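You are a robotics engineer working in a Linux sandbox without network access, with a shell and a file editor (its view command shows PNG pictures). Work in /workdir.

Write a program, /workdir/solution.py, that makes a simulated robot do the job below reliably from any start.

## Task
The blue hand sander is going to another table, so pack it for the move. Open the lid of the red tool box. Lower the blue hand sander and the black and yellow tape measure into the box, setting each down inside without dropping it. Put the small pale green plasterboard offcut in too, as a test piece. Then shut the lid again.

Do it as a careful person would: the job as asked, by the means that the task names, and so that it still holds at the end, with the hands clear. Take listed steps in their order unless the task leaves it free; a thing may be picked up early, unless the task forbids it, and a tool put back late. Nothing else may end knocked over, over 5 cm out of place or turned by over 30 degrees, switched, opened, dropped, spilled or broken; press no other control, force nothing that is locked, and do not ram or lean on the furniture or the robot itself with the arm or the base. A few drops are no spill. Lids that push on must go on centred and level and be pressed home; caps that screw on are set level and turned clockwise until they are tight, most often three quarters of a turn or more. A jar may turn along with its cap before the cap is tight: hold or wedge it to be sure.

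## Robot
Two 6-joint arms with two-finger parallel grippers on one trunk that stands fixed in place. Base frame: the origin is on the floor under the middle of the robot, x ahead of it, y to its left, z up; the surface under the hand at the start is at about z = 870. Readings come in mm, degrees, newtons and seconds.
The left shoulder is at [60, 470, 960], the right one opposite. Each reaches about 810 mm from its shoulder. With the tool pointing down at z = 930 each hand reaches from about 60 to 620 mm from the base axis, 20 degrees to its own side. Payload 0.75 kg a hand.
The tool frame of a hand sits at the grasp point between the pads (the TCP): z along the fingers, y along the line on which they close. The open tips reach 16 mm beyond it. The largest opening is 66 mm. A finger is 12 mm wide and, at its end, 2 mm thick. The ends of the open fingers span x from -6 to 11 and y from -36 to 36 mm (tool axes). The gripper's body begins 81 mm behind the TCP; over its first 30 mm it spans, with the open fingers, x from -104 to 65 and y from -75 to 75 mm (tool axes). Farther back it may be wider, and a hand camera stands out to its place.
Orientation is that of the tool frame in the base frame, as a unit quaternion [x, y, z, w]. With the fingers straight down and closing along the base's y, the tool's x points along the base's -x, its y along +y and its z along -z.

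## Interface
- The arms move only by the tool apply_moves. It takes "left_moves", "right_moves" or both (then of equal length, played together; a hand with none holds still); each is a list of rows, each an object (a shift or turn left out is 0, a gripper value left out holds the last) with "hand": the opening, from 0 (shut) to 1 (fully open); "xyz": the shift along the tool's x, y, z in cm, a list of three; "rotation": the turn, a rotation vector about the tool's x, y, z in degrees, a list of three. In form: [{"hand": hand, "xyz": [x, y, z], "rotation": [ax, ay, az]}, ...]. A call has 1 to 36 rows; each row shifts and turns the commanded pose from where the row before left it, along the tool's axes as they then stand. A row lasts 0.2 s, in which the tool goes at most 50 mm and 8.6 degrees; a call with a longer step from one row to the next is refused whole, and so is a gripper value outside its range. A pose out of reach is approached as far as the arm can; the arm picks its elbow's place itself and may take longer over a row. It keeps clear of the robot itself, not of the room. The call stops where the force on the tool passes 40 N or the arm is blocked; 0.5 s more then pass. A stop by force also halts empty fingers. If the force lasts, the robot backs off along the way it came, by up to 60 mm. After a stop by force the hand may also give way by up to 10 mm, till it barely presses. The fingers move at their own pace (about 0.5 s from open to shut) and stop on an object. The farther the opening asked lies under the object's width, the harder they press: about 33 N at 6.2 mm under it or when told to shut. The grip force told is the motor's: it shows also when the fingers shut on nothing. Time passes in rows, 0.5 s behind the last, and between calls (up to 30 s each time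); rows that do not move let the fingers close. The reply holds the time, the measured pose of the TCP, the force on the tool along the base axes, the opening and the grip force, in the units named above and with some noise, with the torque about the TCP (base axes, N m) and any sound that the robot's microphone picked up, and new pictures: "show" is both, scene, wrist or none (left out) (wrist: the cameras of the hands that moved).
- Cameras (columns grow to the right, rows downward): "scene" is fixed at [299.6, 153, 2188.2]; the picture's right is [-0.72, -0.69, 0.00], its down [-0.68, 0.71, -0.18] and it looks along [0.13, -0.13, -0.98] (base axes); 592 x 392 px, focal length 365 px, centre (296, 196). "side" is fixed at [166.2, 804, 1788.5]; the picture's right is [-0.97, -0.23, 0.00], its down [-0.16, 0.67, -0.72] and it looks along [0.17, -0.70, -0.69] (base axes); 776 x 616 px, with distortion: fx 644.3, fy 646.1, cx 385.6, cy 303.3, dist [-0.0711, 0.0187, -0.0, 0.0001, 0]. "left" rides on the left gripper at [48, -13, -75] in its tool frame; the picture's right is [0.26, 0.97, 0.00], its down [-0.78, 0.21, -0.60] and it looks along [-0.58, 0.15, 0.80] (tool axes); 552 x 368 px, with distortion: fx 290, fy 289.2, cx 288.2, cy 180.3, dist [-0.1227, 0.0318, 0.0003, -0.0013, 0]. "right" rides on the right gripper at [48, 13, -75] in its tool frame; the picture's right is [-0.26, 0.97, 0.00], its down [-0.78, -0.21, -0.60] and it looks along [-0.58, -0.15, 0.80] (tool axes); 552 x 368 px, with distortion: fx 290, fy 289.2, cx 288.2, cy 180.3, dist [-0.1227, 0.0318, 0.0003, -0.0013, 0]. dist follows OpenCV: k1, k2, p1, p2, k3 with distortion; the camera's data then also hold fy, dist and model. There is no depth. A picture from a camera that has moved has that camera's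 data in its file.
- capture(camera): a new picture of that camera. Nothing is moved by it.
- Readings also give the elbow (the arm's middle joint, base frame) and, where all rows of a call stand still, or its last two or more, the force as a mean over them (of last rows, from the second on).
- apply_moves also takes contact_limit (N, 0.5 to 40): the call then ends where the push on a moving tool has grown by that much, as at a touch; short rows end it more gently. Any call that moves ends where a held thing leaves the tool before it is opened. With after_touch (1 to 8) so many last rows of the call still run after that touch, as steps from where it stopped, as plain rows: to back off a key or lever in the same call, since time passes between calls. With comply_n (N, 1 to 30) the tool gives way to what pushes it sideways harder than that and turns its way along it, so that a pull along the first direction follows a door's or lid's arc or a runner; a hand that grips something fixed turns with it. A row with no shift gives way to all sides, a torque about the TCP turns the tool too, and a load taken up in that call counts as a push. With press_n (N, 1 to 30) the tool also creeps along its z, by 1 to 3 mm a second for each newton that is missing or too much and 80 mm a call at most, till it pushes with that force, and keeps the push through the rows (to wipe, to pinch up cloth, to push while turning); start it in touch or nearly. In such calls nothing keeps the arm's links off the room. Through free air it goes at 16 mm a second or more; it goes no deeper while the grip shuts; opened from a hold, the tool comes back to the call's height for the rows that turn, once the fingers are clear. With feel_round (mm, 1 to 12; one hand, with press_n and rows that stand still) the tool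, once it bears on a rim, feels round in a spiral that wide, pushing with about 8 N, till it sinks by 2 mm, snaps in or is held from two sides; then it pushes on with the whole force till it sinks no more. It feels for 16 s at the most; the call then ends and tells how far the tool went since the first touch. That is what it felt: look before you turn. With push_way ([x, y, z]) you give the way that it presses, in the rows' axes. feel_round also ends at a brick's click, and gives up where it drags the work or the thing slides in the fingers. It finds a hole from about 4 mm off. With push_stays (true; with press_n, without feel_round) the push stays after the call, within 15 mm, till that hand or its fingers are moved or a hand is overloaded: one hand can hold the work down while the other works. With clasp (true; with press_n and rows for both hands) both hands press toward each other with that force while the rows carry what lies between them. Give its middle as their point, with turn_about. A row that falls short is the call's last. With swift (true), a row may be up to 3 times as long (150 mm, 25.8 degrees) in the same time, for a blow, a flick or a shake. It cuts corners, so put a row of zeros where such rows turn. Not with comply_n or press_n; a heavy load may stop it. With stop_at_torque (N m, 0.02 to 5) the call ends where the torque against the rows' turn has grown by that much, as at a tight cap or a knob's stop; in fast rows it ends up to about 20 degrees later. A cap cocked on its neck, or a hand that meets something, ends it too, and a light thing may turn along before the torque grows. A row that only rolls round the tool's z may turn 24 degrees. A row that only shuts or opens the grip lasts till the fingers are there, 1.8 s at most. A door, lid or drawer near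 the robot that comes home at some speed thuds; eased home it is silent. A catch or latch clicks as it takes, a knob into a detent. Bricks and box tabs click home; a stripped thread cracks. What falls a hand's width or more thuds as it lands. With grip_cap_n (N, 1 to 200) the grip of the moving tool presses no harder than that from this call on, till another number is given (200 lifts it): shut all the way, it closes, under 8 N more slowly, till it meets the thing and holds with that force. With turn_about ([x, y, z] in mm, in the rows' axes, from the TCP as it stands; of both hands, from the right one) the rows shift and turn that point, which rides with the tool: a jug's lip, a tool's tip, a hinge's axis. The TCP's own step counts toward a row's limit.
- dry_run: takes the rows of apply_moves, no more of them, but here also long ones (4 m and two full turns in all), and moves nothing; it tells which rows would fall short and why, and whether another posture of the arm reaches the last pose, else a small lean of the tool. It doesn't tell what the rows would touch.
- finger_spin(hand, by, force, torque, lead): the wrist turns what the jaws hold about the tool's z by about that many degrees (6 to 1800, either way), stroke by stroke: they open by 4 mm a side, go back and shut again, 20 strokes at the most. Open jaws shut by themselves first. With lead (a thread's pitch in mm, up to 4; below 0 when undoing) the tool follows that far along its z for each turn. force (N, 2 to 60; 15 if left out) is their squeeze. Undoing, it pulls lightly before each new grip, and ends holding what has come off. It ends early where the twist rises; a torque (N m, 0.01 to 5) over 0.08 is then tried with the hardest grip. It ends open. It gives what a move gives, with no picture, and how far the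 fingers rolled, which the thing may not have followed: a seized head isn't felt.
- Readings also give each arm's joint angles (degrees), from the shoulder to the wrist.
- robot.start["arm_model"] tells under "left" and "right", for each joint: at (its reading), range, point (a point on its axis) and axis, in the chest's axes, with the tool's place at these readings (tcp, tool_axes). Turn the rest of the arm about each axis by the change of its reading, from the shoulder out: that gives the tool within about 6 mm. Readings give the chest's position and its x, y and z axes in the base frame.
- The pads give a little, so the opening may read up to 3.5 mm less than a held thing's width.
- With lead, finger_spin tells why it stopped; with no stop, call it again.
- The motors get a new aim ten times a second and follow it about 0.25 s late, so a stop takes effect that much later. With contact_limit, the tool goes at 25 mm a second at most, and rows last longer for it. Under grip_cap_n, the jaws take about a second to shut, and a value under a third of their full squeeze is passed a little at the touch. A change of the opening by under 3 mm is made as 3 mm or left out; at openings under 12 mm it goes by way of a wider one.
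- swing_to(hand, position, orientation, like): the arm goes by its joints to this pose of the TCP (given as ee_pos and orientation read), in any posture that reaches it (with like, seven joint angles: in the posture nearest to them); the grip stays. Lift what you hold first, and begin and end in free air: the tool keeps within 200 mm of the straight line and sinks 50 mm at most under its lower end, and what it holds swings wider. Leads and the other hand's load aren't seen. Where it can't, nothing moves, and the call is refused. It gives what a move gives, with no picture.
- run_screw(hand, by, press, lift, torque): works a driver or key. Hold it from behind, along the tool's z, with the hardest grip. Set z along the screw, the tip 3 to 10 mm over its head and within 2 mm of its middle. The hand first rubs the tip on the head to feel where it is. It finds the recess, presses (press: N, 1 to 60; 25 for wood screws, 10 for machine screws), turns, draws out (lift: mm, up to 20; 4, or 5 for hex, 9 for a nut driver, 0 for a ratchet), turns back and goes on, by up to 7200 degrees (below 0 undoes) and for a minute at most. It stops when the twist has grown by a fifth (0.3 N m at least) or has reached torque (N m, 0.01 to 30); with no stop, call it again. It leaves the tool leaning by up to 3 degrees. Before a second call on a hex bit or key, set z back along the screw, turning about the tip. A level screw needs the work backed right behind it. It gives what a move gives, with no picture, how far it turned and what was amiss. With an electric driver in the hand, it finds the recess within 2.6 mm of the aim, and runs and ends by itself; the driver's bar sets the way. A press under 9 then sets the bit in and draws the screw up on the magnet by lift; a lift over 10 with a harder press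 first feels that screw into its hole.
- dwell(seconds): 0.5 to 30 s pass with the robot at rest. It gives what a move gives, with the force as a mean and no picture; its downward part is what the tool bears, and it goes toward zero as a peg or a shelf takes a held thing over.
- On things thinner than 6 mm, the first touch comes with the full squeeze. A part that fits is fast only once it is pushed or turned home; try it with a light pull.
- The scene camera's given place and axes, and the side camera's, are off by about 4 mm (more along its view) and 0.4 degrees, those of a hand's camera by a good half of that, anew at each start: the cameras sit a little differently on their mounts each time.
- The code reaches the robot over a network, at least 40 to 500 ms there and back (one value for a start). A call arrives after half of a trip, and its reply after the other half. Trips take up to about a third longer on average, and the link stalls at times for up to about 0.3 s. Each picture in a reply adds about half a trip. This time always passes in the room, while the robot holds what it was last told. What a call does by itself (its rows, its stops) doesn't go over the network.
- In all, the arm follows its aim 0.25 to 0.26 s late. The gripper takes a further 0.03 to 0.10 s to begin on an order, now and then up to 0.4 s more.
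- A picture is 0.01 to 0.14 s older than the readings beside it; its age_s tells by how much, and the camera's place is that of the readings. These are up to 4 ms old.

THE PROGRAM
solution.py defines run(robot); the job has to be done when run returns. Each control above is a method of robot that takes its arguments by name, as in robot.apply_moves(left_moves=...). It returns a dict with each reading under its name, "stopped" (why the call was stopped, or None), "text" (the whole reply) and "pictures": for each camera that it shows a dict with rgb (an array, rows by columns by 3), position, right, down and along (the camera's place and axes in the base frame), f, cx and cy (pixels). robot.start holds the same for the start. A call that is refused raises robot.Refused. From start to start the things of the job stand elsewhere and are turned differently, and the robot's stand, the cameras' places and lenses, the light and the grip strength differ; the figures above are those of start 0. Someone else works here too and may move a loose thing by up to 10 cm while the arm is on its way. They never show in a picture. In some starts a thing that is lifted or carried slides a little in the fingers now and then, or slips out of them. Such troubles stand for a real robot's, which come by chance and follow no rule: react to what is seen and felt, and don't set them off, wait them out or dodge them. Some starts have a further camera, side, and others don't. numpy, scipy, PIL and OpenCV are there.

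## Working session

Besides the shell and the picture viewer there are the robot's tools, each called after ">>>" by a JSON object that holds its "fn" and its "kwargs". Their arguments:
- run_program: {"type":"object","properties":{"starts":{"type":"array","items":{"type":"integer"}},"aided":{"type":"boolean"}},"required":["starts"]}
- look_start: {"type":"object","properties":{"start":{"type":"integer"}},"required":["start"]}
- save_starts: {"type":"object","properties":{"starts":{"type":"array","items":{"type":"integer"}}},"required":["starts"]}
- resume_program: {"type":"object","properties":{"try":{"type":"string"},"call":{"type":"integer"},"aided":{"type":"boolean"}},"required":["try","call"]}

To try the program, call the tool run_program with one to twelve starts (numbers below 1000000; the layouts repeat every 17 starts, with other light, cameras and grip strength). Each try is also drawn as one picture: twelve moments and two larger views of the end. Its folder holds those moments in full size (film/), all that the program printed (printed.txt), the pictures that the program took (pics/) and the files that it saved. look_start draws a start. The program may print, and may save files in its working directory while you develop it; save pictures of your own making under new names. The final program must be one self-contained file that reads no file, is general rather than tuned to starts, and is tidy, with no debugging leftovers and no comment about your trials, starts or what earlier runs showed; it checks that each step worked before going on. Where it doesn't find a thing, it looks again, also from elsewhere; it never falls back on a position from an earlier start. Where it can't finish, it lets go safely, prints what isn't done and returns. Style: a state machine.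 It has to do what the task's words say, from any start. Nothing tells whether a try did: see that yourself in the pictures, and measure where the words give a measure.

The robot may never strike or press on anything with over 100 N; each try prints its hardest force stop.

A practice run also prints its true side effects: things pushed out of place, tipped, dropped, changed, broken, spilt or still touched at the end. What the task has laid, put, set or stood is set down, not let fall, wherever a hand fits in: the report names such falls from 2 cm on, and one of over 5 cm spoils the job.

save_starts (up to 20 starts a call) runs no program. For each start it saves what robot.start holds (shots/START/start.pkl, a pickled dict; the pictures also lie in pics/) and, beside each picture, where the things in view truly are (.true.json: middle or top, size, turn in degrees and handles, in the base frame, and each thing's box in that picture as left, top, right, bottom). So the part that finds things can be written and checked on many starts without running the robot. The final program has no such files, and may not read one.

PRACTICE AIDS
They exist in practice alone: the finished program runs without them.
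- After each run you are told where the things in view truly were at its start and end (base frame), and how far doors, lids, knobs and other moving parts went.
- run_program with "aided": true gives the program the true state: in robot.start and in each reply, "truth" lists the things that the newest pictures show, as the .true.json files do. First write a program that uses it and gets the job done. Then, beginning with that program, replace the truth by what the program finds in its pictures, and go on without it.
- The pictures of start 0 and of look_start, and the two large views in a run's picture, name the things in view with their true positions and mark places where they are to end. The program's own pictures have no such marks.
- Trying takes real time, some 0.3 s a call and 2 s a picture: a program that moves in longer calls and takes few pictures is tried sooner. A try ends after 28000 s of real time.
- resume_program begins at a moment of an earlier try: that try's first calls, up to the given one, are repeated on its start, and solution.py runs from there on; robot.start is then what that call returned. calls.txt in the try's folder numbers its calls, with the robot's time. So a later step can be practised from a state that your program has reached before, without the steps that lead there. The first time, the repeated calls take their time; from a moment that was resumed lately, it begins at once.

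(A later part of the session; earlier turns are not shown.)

```bash
cd /workdir; ls; ls dev src; wc -l src/*.py; cat dev/build.sh; cat src/70_job.py
```

```text
dev
pics
runs
shots
solution.py
src
start0
view
dev:
ang.py
base.py
build.sh
calib.py
common.py
drift.py
e1.py
e2.py
e3.py
e4.py
e5.py
ed.py
f1.py
f2.py
f3.py
f4.py
fitlid.py
hg.py
inhand.py
lay.py
lay2.py
lib.py
mc.py
moved.py
moved2.py
p1.py
p2.py
p3.py
p4.py
p5.py
p6.py
p7.py
p8.py
s1.py
s2.py
s3.py
shape.py
show.py
sights.py
src_v1
src_v2
t1.py
t2.py
t3.py
tr.py
trace.py
x1.py
x2.py
x3.py

src:
10_geometry.py
20_kinematics.py
30_vision.py
40_things.py
50_room.py
60_arm.py
70_job.py
  101 src/10_geometry.py
   58 src/20_kinematics.py
  179 src/30_vision.py
  142 src/40_things.py
  200 src/50_room.py
  152 src/60_arm.py
  638 src/70_job.py
 1470 total
#!/bin/sh
# build.sh [final | extra files]
cd /workdir
if [ "$1" = final ]; then cat src/*.py > solution.py; else cat src/*.py dev/trace.py "$@" > solution.py; fi
python3 -m py_compile solution.py && rm -rf __pycache__
# ---------------------------------------------------------------------------- the job

HANDOVER_ANGLE, PINCH_ANGLE, NEARLY_OPEN = 21.0, 52.0, 101.0
HANDLE_GAP, LID_GAP, LID_PINCH, ENTRY_DROP = 56.0, 50.0, 7.0, 34.0
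MOST_SETBACKS, MOST_DEAD_ENDS, MOST_STEPS = 12, 2, 150


def handle_grips(sign):
    """Ways to hold the carrying handle from one side, in the lid's frame."""
    return np.array([turned(aimed((-110, 38 * sign, 74), (0, -sign * math.sin(tilt), -math.cos(tilt)), sign * X),
                            spin(Y, -roll)) for tilt in np.radians((30, 40, 50)) for roll in (8, 16)])


def under_lid(box, sign, angle, drop=16.0):
    """A level hand astride the lid's side wall, with one finger this far under its front edge."""
    edge = position(box.lid(angle) @ shift([-211, 196 * sign, 0]))
    return shift(edge - position(box.pose)) @ box.pose @ aimed((25, 0, -drop), X, Y)


def astride_open_lid(box, sign):
    wall = position(box.lid(Box.OPEN) @ shift([-178, 196 * sign, 10]))
    return shift(wall - position(box.pose)) @ box.pose @ aimed((0, 0, 0), X, Y)


def lid_angle(box, hold, pose):
    """The lid's angle when the hand that has this hold on it, in the lid's frame, is at the pose."""
    (x0, _, z0), (x, _, z) = position(hold), position(inverse(box.lid(0)) @ pose)
    return math.degrees(math.atan2(z, -x) - math.atan2(z0, -x0))


def steps(start, end, step):
    return np.linspace(start, end, int(abs(end - start) / step) + 2)[1:]


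class Job:
    """The state machine. Each state does one step, checks it and returns the next state."""

    def __init__(self, robot):
        self.robot = robot
        self.arms = [Arm(robot, side) for side in SHOULDERS]
        self.things = things_to_pack()
        self.box, self.scene, self.clutter, self.dead_ends = None, None, [], 0
        self.lifter = self.helper = self.handle_grip = self.handle_hold = self.held_box = None
        self.lid_holders = set()
        self.arm = self.thing = self.grasp = self.spot = self.pull = self.least_margin = None
        self.into_box = self.holding = False

    def run(self):
        state, setbacks = self.survey, 0
        for _ in range(MOST_STEPS):
            try:
                state = state()
            except (Setback, self.robot.Refused) as setback:
                print(f"{state.__name__}: {setback}")
                state, setbacks = self.recover, setbacks + 1
            if state is None:
                return
            if setbacks > MOST_SETBACKS:
                break
        self.give_up()

    # ------------------------------------------------------------------ looking

    def fixed_view(self, camera="scene"):
        view = View(self.robot.capture(camera=camera)["pictures"][camera], np.eye(4), FIXED_CAMERA_DOUBT)
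        for arm in self.arms:
            for link in arm.links():
                view.hide(link, 1)
        return view

    def views(self):
        """Ever more views: the fixed cameras, the hands over the places where missing things were
        last, and then the hands all over the table."""
        self.scene = self.fixed_view()
        yield self.scene
        if "side" in self.robot.start["pictures"]:
            yield self.fixed_view("side")
        for thing in self.things:
            if not thing.found and thing.pose is not None:
                arm = self.nearest_arm(thing)
                self.travel(arm, overview(arm.shoulder, position(thing.pose), 300))
                yield arm.view()
        for x, y in ((400, 420), (620, 400), (400, 600), (500, 180), (250, 280)):
            for arm in self.arms:
                if self.box or y > 300:
                    self.travel(arm, overview(arm.shoulder, np.array([x, y * arm.sign, TABLE]), 400))
                    yield arm.view()
            yield self.fixed_view()

    def find_box(self, view, angles=(0, Box.OPEN)):
        fits = [self.box.fit(view, 15, 6)] if self.box else []
        if not fits or fits[0].quality < 0.7:
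            fits += Box.fits(view, angles)
        best = max((fit for fit in fits if fit.quality > 0.45), key=lambda fit: fit.matched, default=None)
        if best is None:
            return False
        box = best.box
        for rest in (0, Box.OPEN):
            if abs(box.angle - rest) < 6:
                box = Box(Box(box.pose, rest).fit(view, 8, 0.01).box.pose, rest)
        pose = on_table(position(box.pose), heading(box.pose[:3, 0]))
        for thing in self.things:
            if thing.packed:
                thing.pose = pose @ inverse(self.box.pose) @ thing.pose
        self.box = Box(pose, box.angle)
        return True

    def confirm_box(self):
        """Makes sure that the box is still where it was while an arm came near."""
        before = self.box
        if not self.find_box(self.fixed_view(), (before.angle,)):
            raise Setback("the box is not to be seen")
        if length(placed(Box.BODY, self.box.pose) - placed(Box.BODY, before.pose)).max() > 20:
            raise Setback("the box has moved")

    def find_thing(self, thing, view):
        """Whether the view shows the thing; one that is packed need not show."""
        seeds = thing.seeds(view)
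        fits = [fit for fit in (thing.fit(view, seed, 25) for seed in seeds)
                if view.share_shown(placed(thing.corners(), fit.pose)) > 0.6]
        best = max(fits, key=lambda fit: fit.quality, default=None)
        if best and best.quality > 0.55 and not self.box.covers(position(best.pose)):
            thing.pose, thing.packed = on_table(position(best.pose), heading(best.pose[:3, 0])), False
            return True
        inside = [seed for seed in seeds if self.box.angle > 60 and self.box.covers(position(seed))]
        if inside and not thing.packed:
            thing.pose, thing.packed = best.pose if best and best.quality > 0.4 else inside[0], True
        return thing.packed

    def find_clutter(self, view):
        """Notes other large red things, which stand tall."""
        self.clutter = []
        for points, area in view.blobs("red", 0.5, TABLE + 100):
            middle, size, yaw = cv2.minAreaRect(points[:, :2].astype(np.float32))
            pose = on_table(middle, yaw)
            if area > 5000 and middle[1] < 0 and length(position(pose) - position(self.box.pose)) > 300:
                self.clutter.append((pose, (-size[0] / 2, -size[1] / 2, 0), (size[0] / 2, size[1] / 2, 160)))

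    def view_of_lid(self, arm):
        self.travel(arm, overview(arm.shoulder, position(self.box.lid() @ shift([-107, 95 * arm.sign, 57])), 285))
        return arm.view()

    def box_as_seen(self, arm):
        """The box, shifted so that the lid's handle is where this hand sees it."""
        view = self.view_of_lid(arm)
        fit = max((Box(self.box.pose, self.box.angle + more).fit(view, 20, 3) for more in (-4, 0, 4)),
                  key=lambda fit: fit.matched)
        seen, expected = (position(box.lid(fit.box.angle) @ self.handle_grip) for box in (fit.box, self.box))
        if fit.quality < 0.35 or length(seen - expected) > 30:
            raise Setback("the lid is not where it was expected")
        return Box(shift(seen - expected) @ self.box.pose, fit.box.angle)

    def sight(self, arm, thing):
        """Corrects the thing's pose by the hand's camera; tells how far it was off."""
        view, before = arm.view(), thing.pose
        fit = max((thing.fit(view, before, distance) for distance in (8, 20)), key=lambda fit: fit.quality)
        if fit.quality > 0.5:
            middle = shift(thing.high[2] * 0.7 * Z)
            thing.pose = shift(position(fit.pose @ middle)) @ spin(Z, heading(fit.pose[:3, 0])) @ inverse(middle)
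        elif not self.find_thing(thing, view):
            raise Setback(f"the {thing.name} is not where it was expected")
        return max(length(position(thing.pose) - position(before)), length(rotation(inverse(thing.pose) @ before)))

    def load_has_slid(self):
        """Looks at the thing in the hand, and corrects the grasp if it lies well off it."""
        view, expected = self.arm.view(LOAD_DOUBT), self.arm.pose() @ inverse(self.grasp)
        fit = max((self.thing.fit(view, expected, distance) for distance in (6, 15)), key=lambda fit: fit.quality)
        slide = position(inverse(expected) @ fit.pose) * (1, 0, 1)
        if fit.quality < 0.6 or length(slide) < 8:
            return False
        self.grasp = shift(-slide) @ self.grasp
        return True

    # ------------------------------------------------------------------ planning

    def room(self, arm, without=None, angle=None):
        blocks = self.clutter + [(other.pose(), (-104, -75, -240), (65, 75, 16)) for other in self.arms if other is not arm]
        for thing in self.things:
            if thing is not without and thing.pose is not None:
                blocks += [(thing.pose, low, high) for low, high in thing.blocks]
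        return Room(Box(self.box.pose, self.box.angle if angle is None else angle), blocks)

    def travel(self, arm, goal):
        """Takes the hand, with what it holds, to a pose by a free way."""
        loaded = self.holding and arm is self.arm
        load = placed(self.thing.corners(), inverse(self.grasp)) if loaded else None
        way = [goal]
        if self.box:
            way = free_way(arm.shoulder, self.room(arm, self.thing if loaded else None), arm.goal, goal, arm.gap, load)
        if way is None:
            raise Setback(f"the {arm.side} arm has no free way")
        arm.more_trailing = np.zeros((2, 6))
        arm.move(*way, step=20 if loaded else 30)

    def park(self):
        for arm in self.arms:
            if arm.wrist_flipped:
                arm.swing_home()
            if length(position(arm.goal) - position(arm.home)) > 30:
                self.travel(arm, arm.home)

    def nearest_arm(self, thing):
        return min(self.arms, key=lambda arm: length(arm.shoulder - position(thing.pose)))

    def plan_placing(self, thing, into_box, least, grasp=None):
        """A grasp (if none is given) and a spot in the box or beside it, or None."""
        arm = self.nearest_arm(thing) if grasp is None else self.arm
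        room, open_room = self.room(arm, thing), self.room(arm, thing, Box.OPEN)
        if into_box:
            room, spots = open_room, spots_in_box(open_room, thing)
        else:
            spots = spots_on_table(open_room, thing, arm.sign, self.scene)
        grasps = (thing.grasps, rate_grasps(arm.shoulder, room, thing, least)) if grasp is None else (grasp[None], [0])
        return best_placing(arm.shoulder, room, thing, *grasps, *spots, least)

    def first_awkward(self, things, least):
        """Rehearses the packing; gives the first thing that can't go straight into the box."""
        poses = [thing.pose for thing in things]
        awkward = None
        for thing in things:
            plan = self.plan_placing(thing, True, least)
            if plan is None:
                awkward = thing
                break
            thing.pose = plan[1]
        for thing, pose in zip(things, poses):
            thing.pose = pose
        return awkward

    def choose_move(self, thing, into_box, least):
        """Plans to pack a thing, or else to set it aside or draw it nearer; tells whether it can."""
        arm = self.nearest_arm(thing)
        self.arm, self.thing, self.into_box, self.least_margin, self.pull = arm, thing, into_box, least, None
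        self.grasp, self.spot = self.plan_placing(thing, into_box, least) or (None, None)
        if self.grasp is None and thing.flat and not into_box:
            self.grasp, self.pull = best_drag(arm.shoulder, self.room(arm, thing), thing, least) or (None, None)
        return self.grasp is not None

    def choose_shift(self, awkward, least):
        """Plans to shift an awkward thing, or another that hinders this; tells whether it can."""
        if self.choose_move(awkward, False, least):
            return True
        for other in self.things:
            if other is not awkward and not other.packed and other.shifts < 2:
                pose, other.pose = other.pose, None
                hinders = self.choose_move(awkward, False, least)
                other.pose = pose
                if hinders and self.choose_move(other, False, least):
                    return True
        return False

    def choose_lid_hands(self):
        def room_to_move(choice):
            arm, grip = choice
            tools = self.box.lid(np.array([0, HANDOVER_ANGLE + 3])) @ grip
            bend = joints_of(arm.shoulder, tools)[:, 2].min()
            return min(slack(arm.shoulder, tools).min(), 20) + min(bend, 55) + 5 * (arm.side == "right")

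        choices = [(arm, grip) for arm in self.arms for grip in handle_grips(arm.sign)]
        self.lifter, self.handle_grip = max(choices, key=room_to_move)
        self.helper = next(arm for arm in self.arms if arm is not self.lifter)

    # ------------------------------------------------------------------ states: finding out

    def survey(self):
        """Finds the box and the things."""
        self.park()
        box_found = False
        for thing in self.things:
            thing.found = False
        for view in self.views():
            if not box_found and self.find_box(view):
                box_found = True
                self.find_clutter(view)
            for thing in self.things:
                thing.found = thing.found or box_found and self.find_thing(thing, view)
            if all(thing.found for thing in self.things):
                self.park()
                return self.decide if all(arm.calibrated for arm in self.arms) else self.calibrate
        missing = ", ".join(thing.name for thing in self.things if not thing.found)
        raise Setback(f"not found: {missing if box_found else 'the box'}")

    def calibrate(self):
        """Each hand looks at the lid, to learn where it truly is."""
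        for arm in self.arms:
            view, pose = self.view_of_lid(arm), arm.pose()
            seeds = [pose @ spin(Z, twist) @ inverse(pose) @ self.box.pose for twist in (-8, 0, 8)]
< truncated 82 characters >eeds), key=lambda fit: fit.matched)
            true_pose = self.box.pose @ inverse(fit.box.pose) @ pose
            if fit.quality < 0.55 or length(position(true_pose) - position(pose)) > 35:
                raise Setback(f"the {arm.side} hand does not see the lid where it should be")
            arm.calibrate(true_pose)
            self.park()
        return self.decide

    def decide(self):
        """Chooses the next step of the job."""
        waiting = [thing for thing in self.things if not thing.packed]
        lid_open = self.box.angle > 85
        self.choose_lid_hands()
        if not waiting:
            return self.take_open_lid if lid_open else self.finish
        least = GRAZING_MARGIN if self.dead_ends else TIGHT_MARGIN
        for wanted, most_shifts in ((FAIR_MARGIN, 2), (least, 6)):
            if lid_open and self.choose_move(waiting[0], True, wanted):
                return self.approach
            awkward = waiting[0] if lid_open else self.first_awkward(waiting, wanted)
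            if awkward is None:
                return self.raise_lid
            if awkward.shifts < most_shifts and self.choose_shift(awkward, least):
                return self.approach
        self.dead_ends += 1
        if self.dead_ends > MOST_DEAD_ENDS:
            return self.give_up
        return self.take_open_lid if lid_open else self.raise_lid

    # ------------------------------------------------------------------ states: the lid

    def take_handle(self):
        arm = self.lifter
        self.held_box = self.box_as_seen(arm)
        grip = self.held_box.lid() @ self.handle_grip
        self.travel(arm, grip @ shift(-80 * Z))
        arm.grip(HANDLE_GAP)
        arm.move(grip @ shift(-50 * Z))
        arm.move(grip @ shift(-25 * Z), step=10)
        arm.settle(4)
        arm.push(grip, step=10)
        arm.push(shift(-max(arm.above(grip) + 2, 0) * Z) @ grip)
        arm.grip(0)
        if not 16 < arm.gap < 32:
            raise Setback("the hand missed the lid's handle")
        self.lid_holders.add(arm)
        arm.goal = arm.pose()
        self.handle_hold = inverse(self.held_box.lid()) @ arm.goal

    def swing_handle(self, angle, move):
        """Swings the hand on the handle about the hinge; tells how far the lid truly went."""
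        arm, box, hold = self.lifter, self.held_box, self.handle_hold
        before = box.angle
        try:
            move(*box.lid(steps(lid_angle(box, hold, arm.goal), angle, 2)) @ hold, step=8)
        except Setback as setback:
            print(f"{setback}; at long reach the joints' friction alone can cause that")
        self.box.angle = box.angle = lid_angle(box, hold, arm.pose())
        if arm.gap < 14:
            raise Setback("the handle slipped out of the hand")
        return box.angle - before

    def turn_by_handle(self, angle):
        """Swings the lid in short stages, each of which makes up for the sag of the one before."""
        box = self.held_box
        for _ in range(9):
            rest = angle - box.angle
            if abs(rest) < 1.5 or (rest < 0 and "click" in self.lifter.report):
                return
            self.swing_handle(box.angle + np.clip(rest, -5, 5), self.lifter.move)

    def turn_on_finger(self, angle):
        arm = self.helper
        arm.move(*(under_lid(self.box, arm.sign, step) for step in steps(self.box.angle, angle, 3)), step=11)
        arm.settle(4)
        self.box.angle = angle

    def leave_handle(self):
        self.lifter.grip(HANDLE_GAP)
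        self.lid_holders.discard(self.lifter)
        self.lifter.move(self.lifter.goal @ shift(-80 * Z))
        self.travel(self.lifter, self.lifter.home)
        self.lifter.grip(OPEN_GAP)

    def leave_lid(self):
        self.lid_holders.discard(self.helper)
        self.helper.move(self.helper.goal @ shift(-85 * Z), step=12)
        self.helper.grip(OPEN_GAP)

    def turn_by_side_wall(self, angle):
        """Pinches the lid's side wall and swings the lid to an angle, keeping the hand level."""
        arm, box = self.helper, self.box
        arm.grip(0, LID_PINCH)
        if not 1.5 < arm.gap < 12:
            raise Setback("the hand missed the lid's side wall")
        self.lid_holders.add(arm)
        arm.goal = level = arm.pose()
        hold = inverse(box.lid()) @ level
        for stage in np.array_split(steps(box.angle, angle, 3), 4):
            arm.move(*shift(position(box.lid(stage) @ hold) - position(level)) @ level, step=11)
            box.angle = lid_angle(box, hold, arm.pose())
        if arm.gap < 1.5:
            raise Setback("the lid slipped out of the hand")
        arm.grip(LID_GAP)

    def raise_lid(self):
        """One hand raises the lid a little by its handle; the other waits in front of it."""
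        self.helper.grip(LID_GAP)
        self.travel(self.helper, under_lid(self.box, self.helper.sign, HANDOVER_ANGLE, ENTRY_DROP) @ shift(-85 * Z))
        self.take_handle()
        self.turn_by_handle(HANDOVER_ANGLE)
        if self.box.angle < HANDOVER_ANGLE - 4:
            raise Setback("the lid did not come up")
        return self.prop_lid

    def prop_lid(self):
        """The other hand puts a finger under the lid's corner and takes its weight."""
        angle = self.box.angle
        self.confirm_box()
        arm, box = self.helper, Box(self.box.pose, angle)
        inside = under_lid(box, arm.sign, box.angle, ENTRY_DROP)
        arm.move(inside @ shift(-60 * Z))
        arm.settle()
        self.lid_holders.add(arm)
        arm.move(inside, step=10)
        arm.push(under_lid(box, arm.sign, box.angle, 8), step=6)
        self.leave_handle()
        if not self.find_box(self.fixed_view(), (0, HANDOVER_ANGLE)) or self.box.angle < 10:
            raise Setback("the lid does not rest on the finger")
        return self.swing_open

    def swing_open(self):
        """The finger lifts the lid till the hand can pinch its side wall and swing it back."""
        self.box.angle = HANDOVER_ANGLE
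        self.turn_on_finger(PINCH_ANGLE)
        self.turn_by_side_wall(NEARLY_OPEN)
        if self.box.angle < 90:
            raise Setback("the lid did not swing open")
        self.box.angle = Box.OPEN
        self.leave_lid()
        return self.survey

    def take_open_lid(self):
        """One hand takes the open lid by its side wall and swings it forward."""
        arm = self.helper
        arm.grip(LID_GAP)
        self.travel(arm, astride_open_lid(self.box, arm.sign) @ shift(-100 * Z))
        self.confirm_box()
        pinch = astride_open_lid(self.box, arm.sign)
        arm.move(pinch @ shift(-50 * Z))
        arm.settle()
        arm.move(pinch, step=10)
        arm.settle(4)
        self.turn_by_side_wall(PINCH_ANGLE - 4)
        return self.lower_lid

    def lower_lid(self):
        """The lid comes most of the way down on the finger, and the other hand takes its handle."""
        self.turn_on_finger(HANDOVER_ANGLE)
        self.take_handle()
        return self.ease_shut

    def ease_shut(self):
        """The finger leaves, and the hand on the handle eases the lid home."""
        arm, box = self.lifter, self.held_box
        if self.helper in self.lid_holders:
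            self.helper.move(shift(-16 * Z) @ self.helper.pose(), step=8)
            self.leave_lid()
        self.turn_by_handle(5)
        for angle in np.arange(3.5, -11, -1.5):
            if "click" in arm.report or self.swing_handle(angle, arm.push) > -0.3 and box.angle < 2 and angle < 0:
                break
        shut = "click" in arm.report or box.angle < 3
        self.box.angle = 0
        self.leave_handle()
        if not shut:
            raise Setback("the lid did not go home")
        return self.survey

    # ------------------------------------------------------------------ states: the things

    def approach(self):
        """Brings the open hand over the thing, and looks till it is sure of the thing's place."""
        arm, thing = self.arm, self.thing
        for _ in range(4):
            tool = thing.pose @ self.grasp
            self.travel(arm, tool @ LOOK if self.pull is None else look_pose(position(thing.pose), tool))
            off = self.sight(arm, thing)
            if off < 8:
                return self.pick if self.pull is None else self.drag
            if thing.packed or off > 15 and not self.choose_move(thing, self.into_box, self.least_margin):
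                break
        raise Setback(f"the hand can't get at the {thing.name}")

    def pick(self):
        arm, thing = self.arm, self.thing
        arm.move(thing.pose @ self.grasp @ shift([8, 0, -42]))
        arm.settle()
        if self.sight(arm, thing) > 12:
            raise Setback(f"the {thing.name} has moved")
        tool = thing.pose @ self.grasp
        arm.grip(thing.opening)
        arm.move(tool @ shift(-35 * Z))
        arm.settle(2)
        if thing.flat:
            arm.move(shift(20 * Z) @ tool, step=8)
            arm.settle()
            if arm.land(tool, 12) > 8:
                raise Setback(f"a finger came down on the {thing.name}")
        else:
            arm.move(tool, step=8)
            if arm.blocked():
                raise Setback(f"a finger came down on the {thing.name}")
            arm.settle(4)
        arm.grip(0)
        if abs(arm.gap - thing.width + 1.5) > 6:
            raise Setback(f"the hand missed the {thing.name}")
        self.holding, self.grasp = True, turned(self.grasp, spin(X, -thing.tipping(self.grasp)))
        arm.move(*raised(arm.shoulder, arm.goal, range(10, LIFT_HEIGHT + 1, 10)), step=10)
        return self.carry

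    def check_hold(self):
        if self.arm.gap < self.thing.width - 10:
            raise Setback(f"the {self.thing.name} slipped out of the hand")

    def carry(self):
        arm = self.arm
        self.check_hold()
        self.find_box(self.fixed_view())
        plan = self.plan_placing(self.thing, self.into_box, TIGHT_MARGIN, self.grasp)
        self.spot = plan[1] if plan else self.spot
        way = way_in(arm.shoulder, self.spot @ self.grasp)
        self.travel(arm, way[0 if self.into_box else -3])
        self.check_hold()
        if self.into_box:
            if self.load_has_slid():
                return self.carry
            in_box = inverse(self.box.pose) @ self.spot
            self.confirm_box()
            self.spot = self.box.pose @ in_box
        return self.set_down

    def shun_spot(self):
        self.clutter.append((self.spot, (-10, -10, 0), (10, 10, 30)))
        raise Setback(f"something is in the way of the {self.thing.name}")

    def set_down(self):
        arm, thing = self.arm, self.thing
        tool = self.spot @ self.grasp
        way = way_in(arm.shoulder, tool)
        for part in (way[:2], way[2:4], way[4:-1]) if self.into_box else (way[-2:-1],):
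            arm.move(*part, step=10)
            if arm.blocked():
                self.shun_spot()
            arm.settle(5)
        if arm.land(tool) > 30:
            self.shun_spot()
        self.check_hold()
        arm.grip(thing.width + RELEASE_PLAY)
        self.holding, thing.pose, thing.packed = False, self.spot, self.into_box
        thing.shifts += 1
        arm.move(*way_out(arm.shoulder, tool)[:None if self.into_box else 3], step=12)
        arm.grip(OPEN_GAP)
        return self.survey

    def drag(self):
        """Draws a flat thing that lies too far off for a grasp nearer with the fingertips."""
        arm, tool = self.arm, self.thing.pose @ self.grasp
        arm.grip(DRAG_GAP)
        arm.move(*raised(arm.shoulder, tool, (40,)))
        arm.settle()
        arm.land(tool)
        arm.push(shift(-7 * Z) @ arm.goal, shift(self.pull - 7 * Z) @ arm.goal, step=7)
        arm.move(*raised(arm.shoulder, shift(-0.1 * self.pull) @ arm.goal, (30, 60)))
        arm.grip(OPEN_GAP)
        self.thing.pose = shift(self.pull) @ self.thing.pose
        self.thing.shifts += 1
        return self.survey

    # ------------------------------------------------------------------ states: the end

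    def back_off(self, arm):
        """Takes a hand that is low or near something straight back and up."""
        level = abs(arm.goal[2, 2]) < 0.5
        clear = TABLE + (Box.RIM + 90 if self.box.covers(position(arm.goal)) else 100)
        rise = 0 if level else max(clear - position(arm.goal)[2], 0)
        if rise or self.room(arm).clearance(arm.shoulder, arm.goal, arm.gap) < SAFE_MARGIN:
            back = 0 if self.holding and arm is self.arm else 85 if level else 35
            way = raised(arm.shoulder, arm.goal @ shift(-back * Z), np.linspace(0, rise, 6))
            arm.move(*way[slack(arm.shoulder, way) > -10], arm.goal if rise + back == 0 else way[-1], step=12)

    def recover(self):
        """Goes on from wherever a setback has left the hands."""
        if self.box is None:
            return self.survey
        for arm in self.arms:
            arm.wait()
        if self.holding and self.arm.gap > self.thing.width - 10:
            self.back_off(self.arm)
            return self.carry
        self.holding = False
        if self.lifter in self.lid_holders and self.lifter.gap > 14:
            return self.ease_shut
        self.lid_holders.discard(self.lifter)
        for arm in self.arms:
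            if arm not in self.lid_holders:
                arm.grip(max(arm.gap, HANDLE_GAP))
                self.back_off(arm)
                arm.grip(OPEN_GAP)
        if self.helper in self.lid_holders:
            self.travel(self.lifter, self.lifter.home)
            self.helper.grip(LID_GAP)
            self.find_box(self.fixed_view(), range(0, Box.OPEN + 1, 15))
            if 0 < self.box.angle < 85:
                return self.lower_lid
            self.leave_lid()
        return self.survey

    def finish(self):
        if self.box.angle > 0:
            raise Setback("the lid is not shut")
        print("done: the sander, the tape measure and the offcut are in the box, and its lid is shut")

    def put_load_down(self):
        if self.holding:
            self.into_box = False
            self.carry()()

    def let_lid_down(self):
        if self.lifter in self.lid_holders:
            self.ease_shut()
        elif self.helper in self.lid_holders:
            self.helper.grip(LID_GAP)
            self.turn_on_finger(7)
            self.leave_lid()

    def give_up(self):
        """Lets go of everything as gently as it can, and tells what is not done."""
        for step in (self.put_load_down, self.let_lid_down, self.park):
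            try:
                step()
            except (Setback, self.robot.Refused) as setback:
                print(f"{step.__name__}: {setback}")
        undone = [f"the {thing.name} is not in the box" for thing in self.things if not thing.packed]
        if self.box is None or self.box.angle > 0:
            undone.append("the lid is not known to be shut")
        print("not done: " + "; ".join(undone or ["the last check failed"]))


def run(robot):
    Job(robot).run()
```

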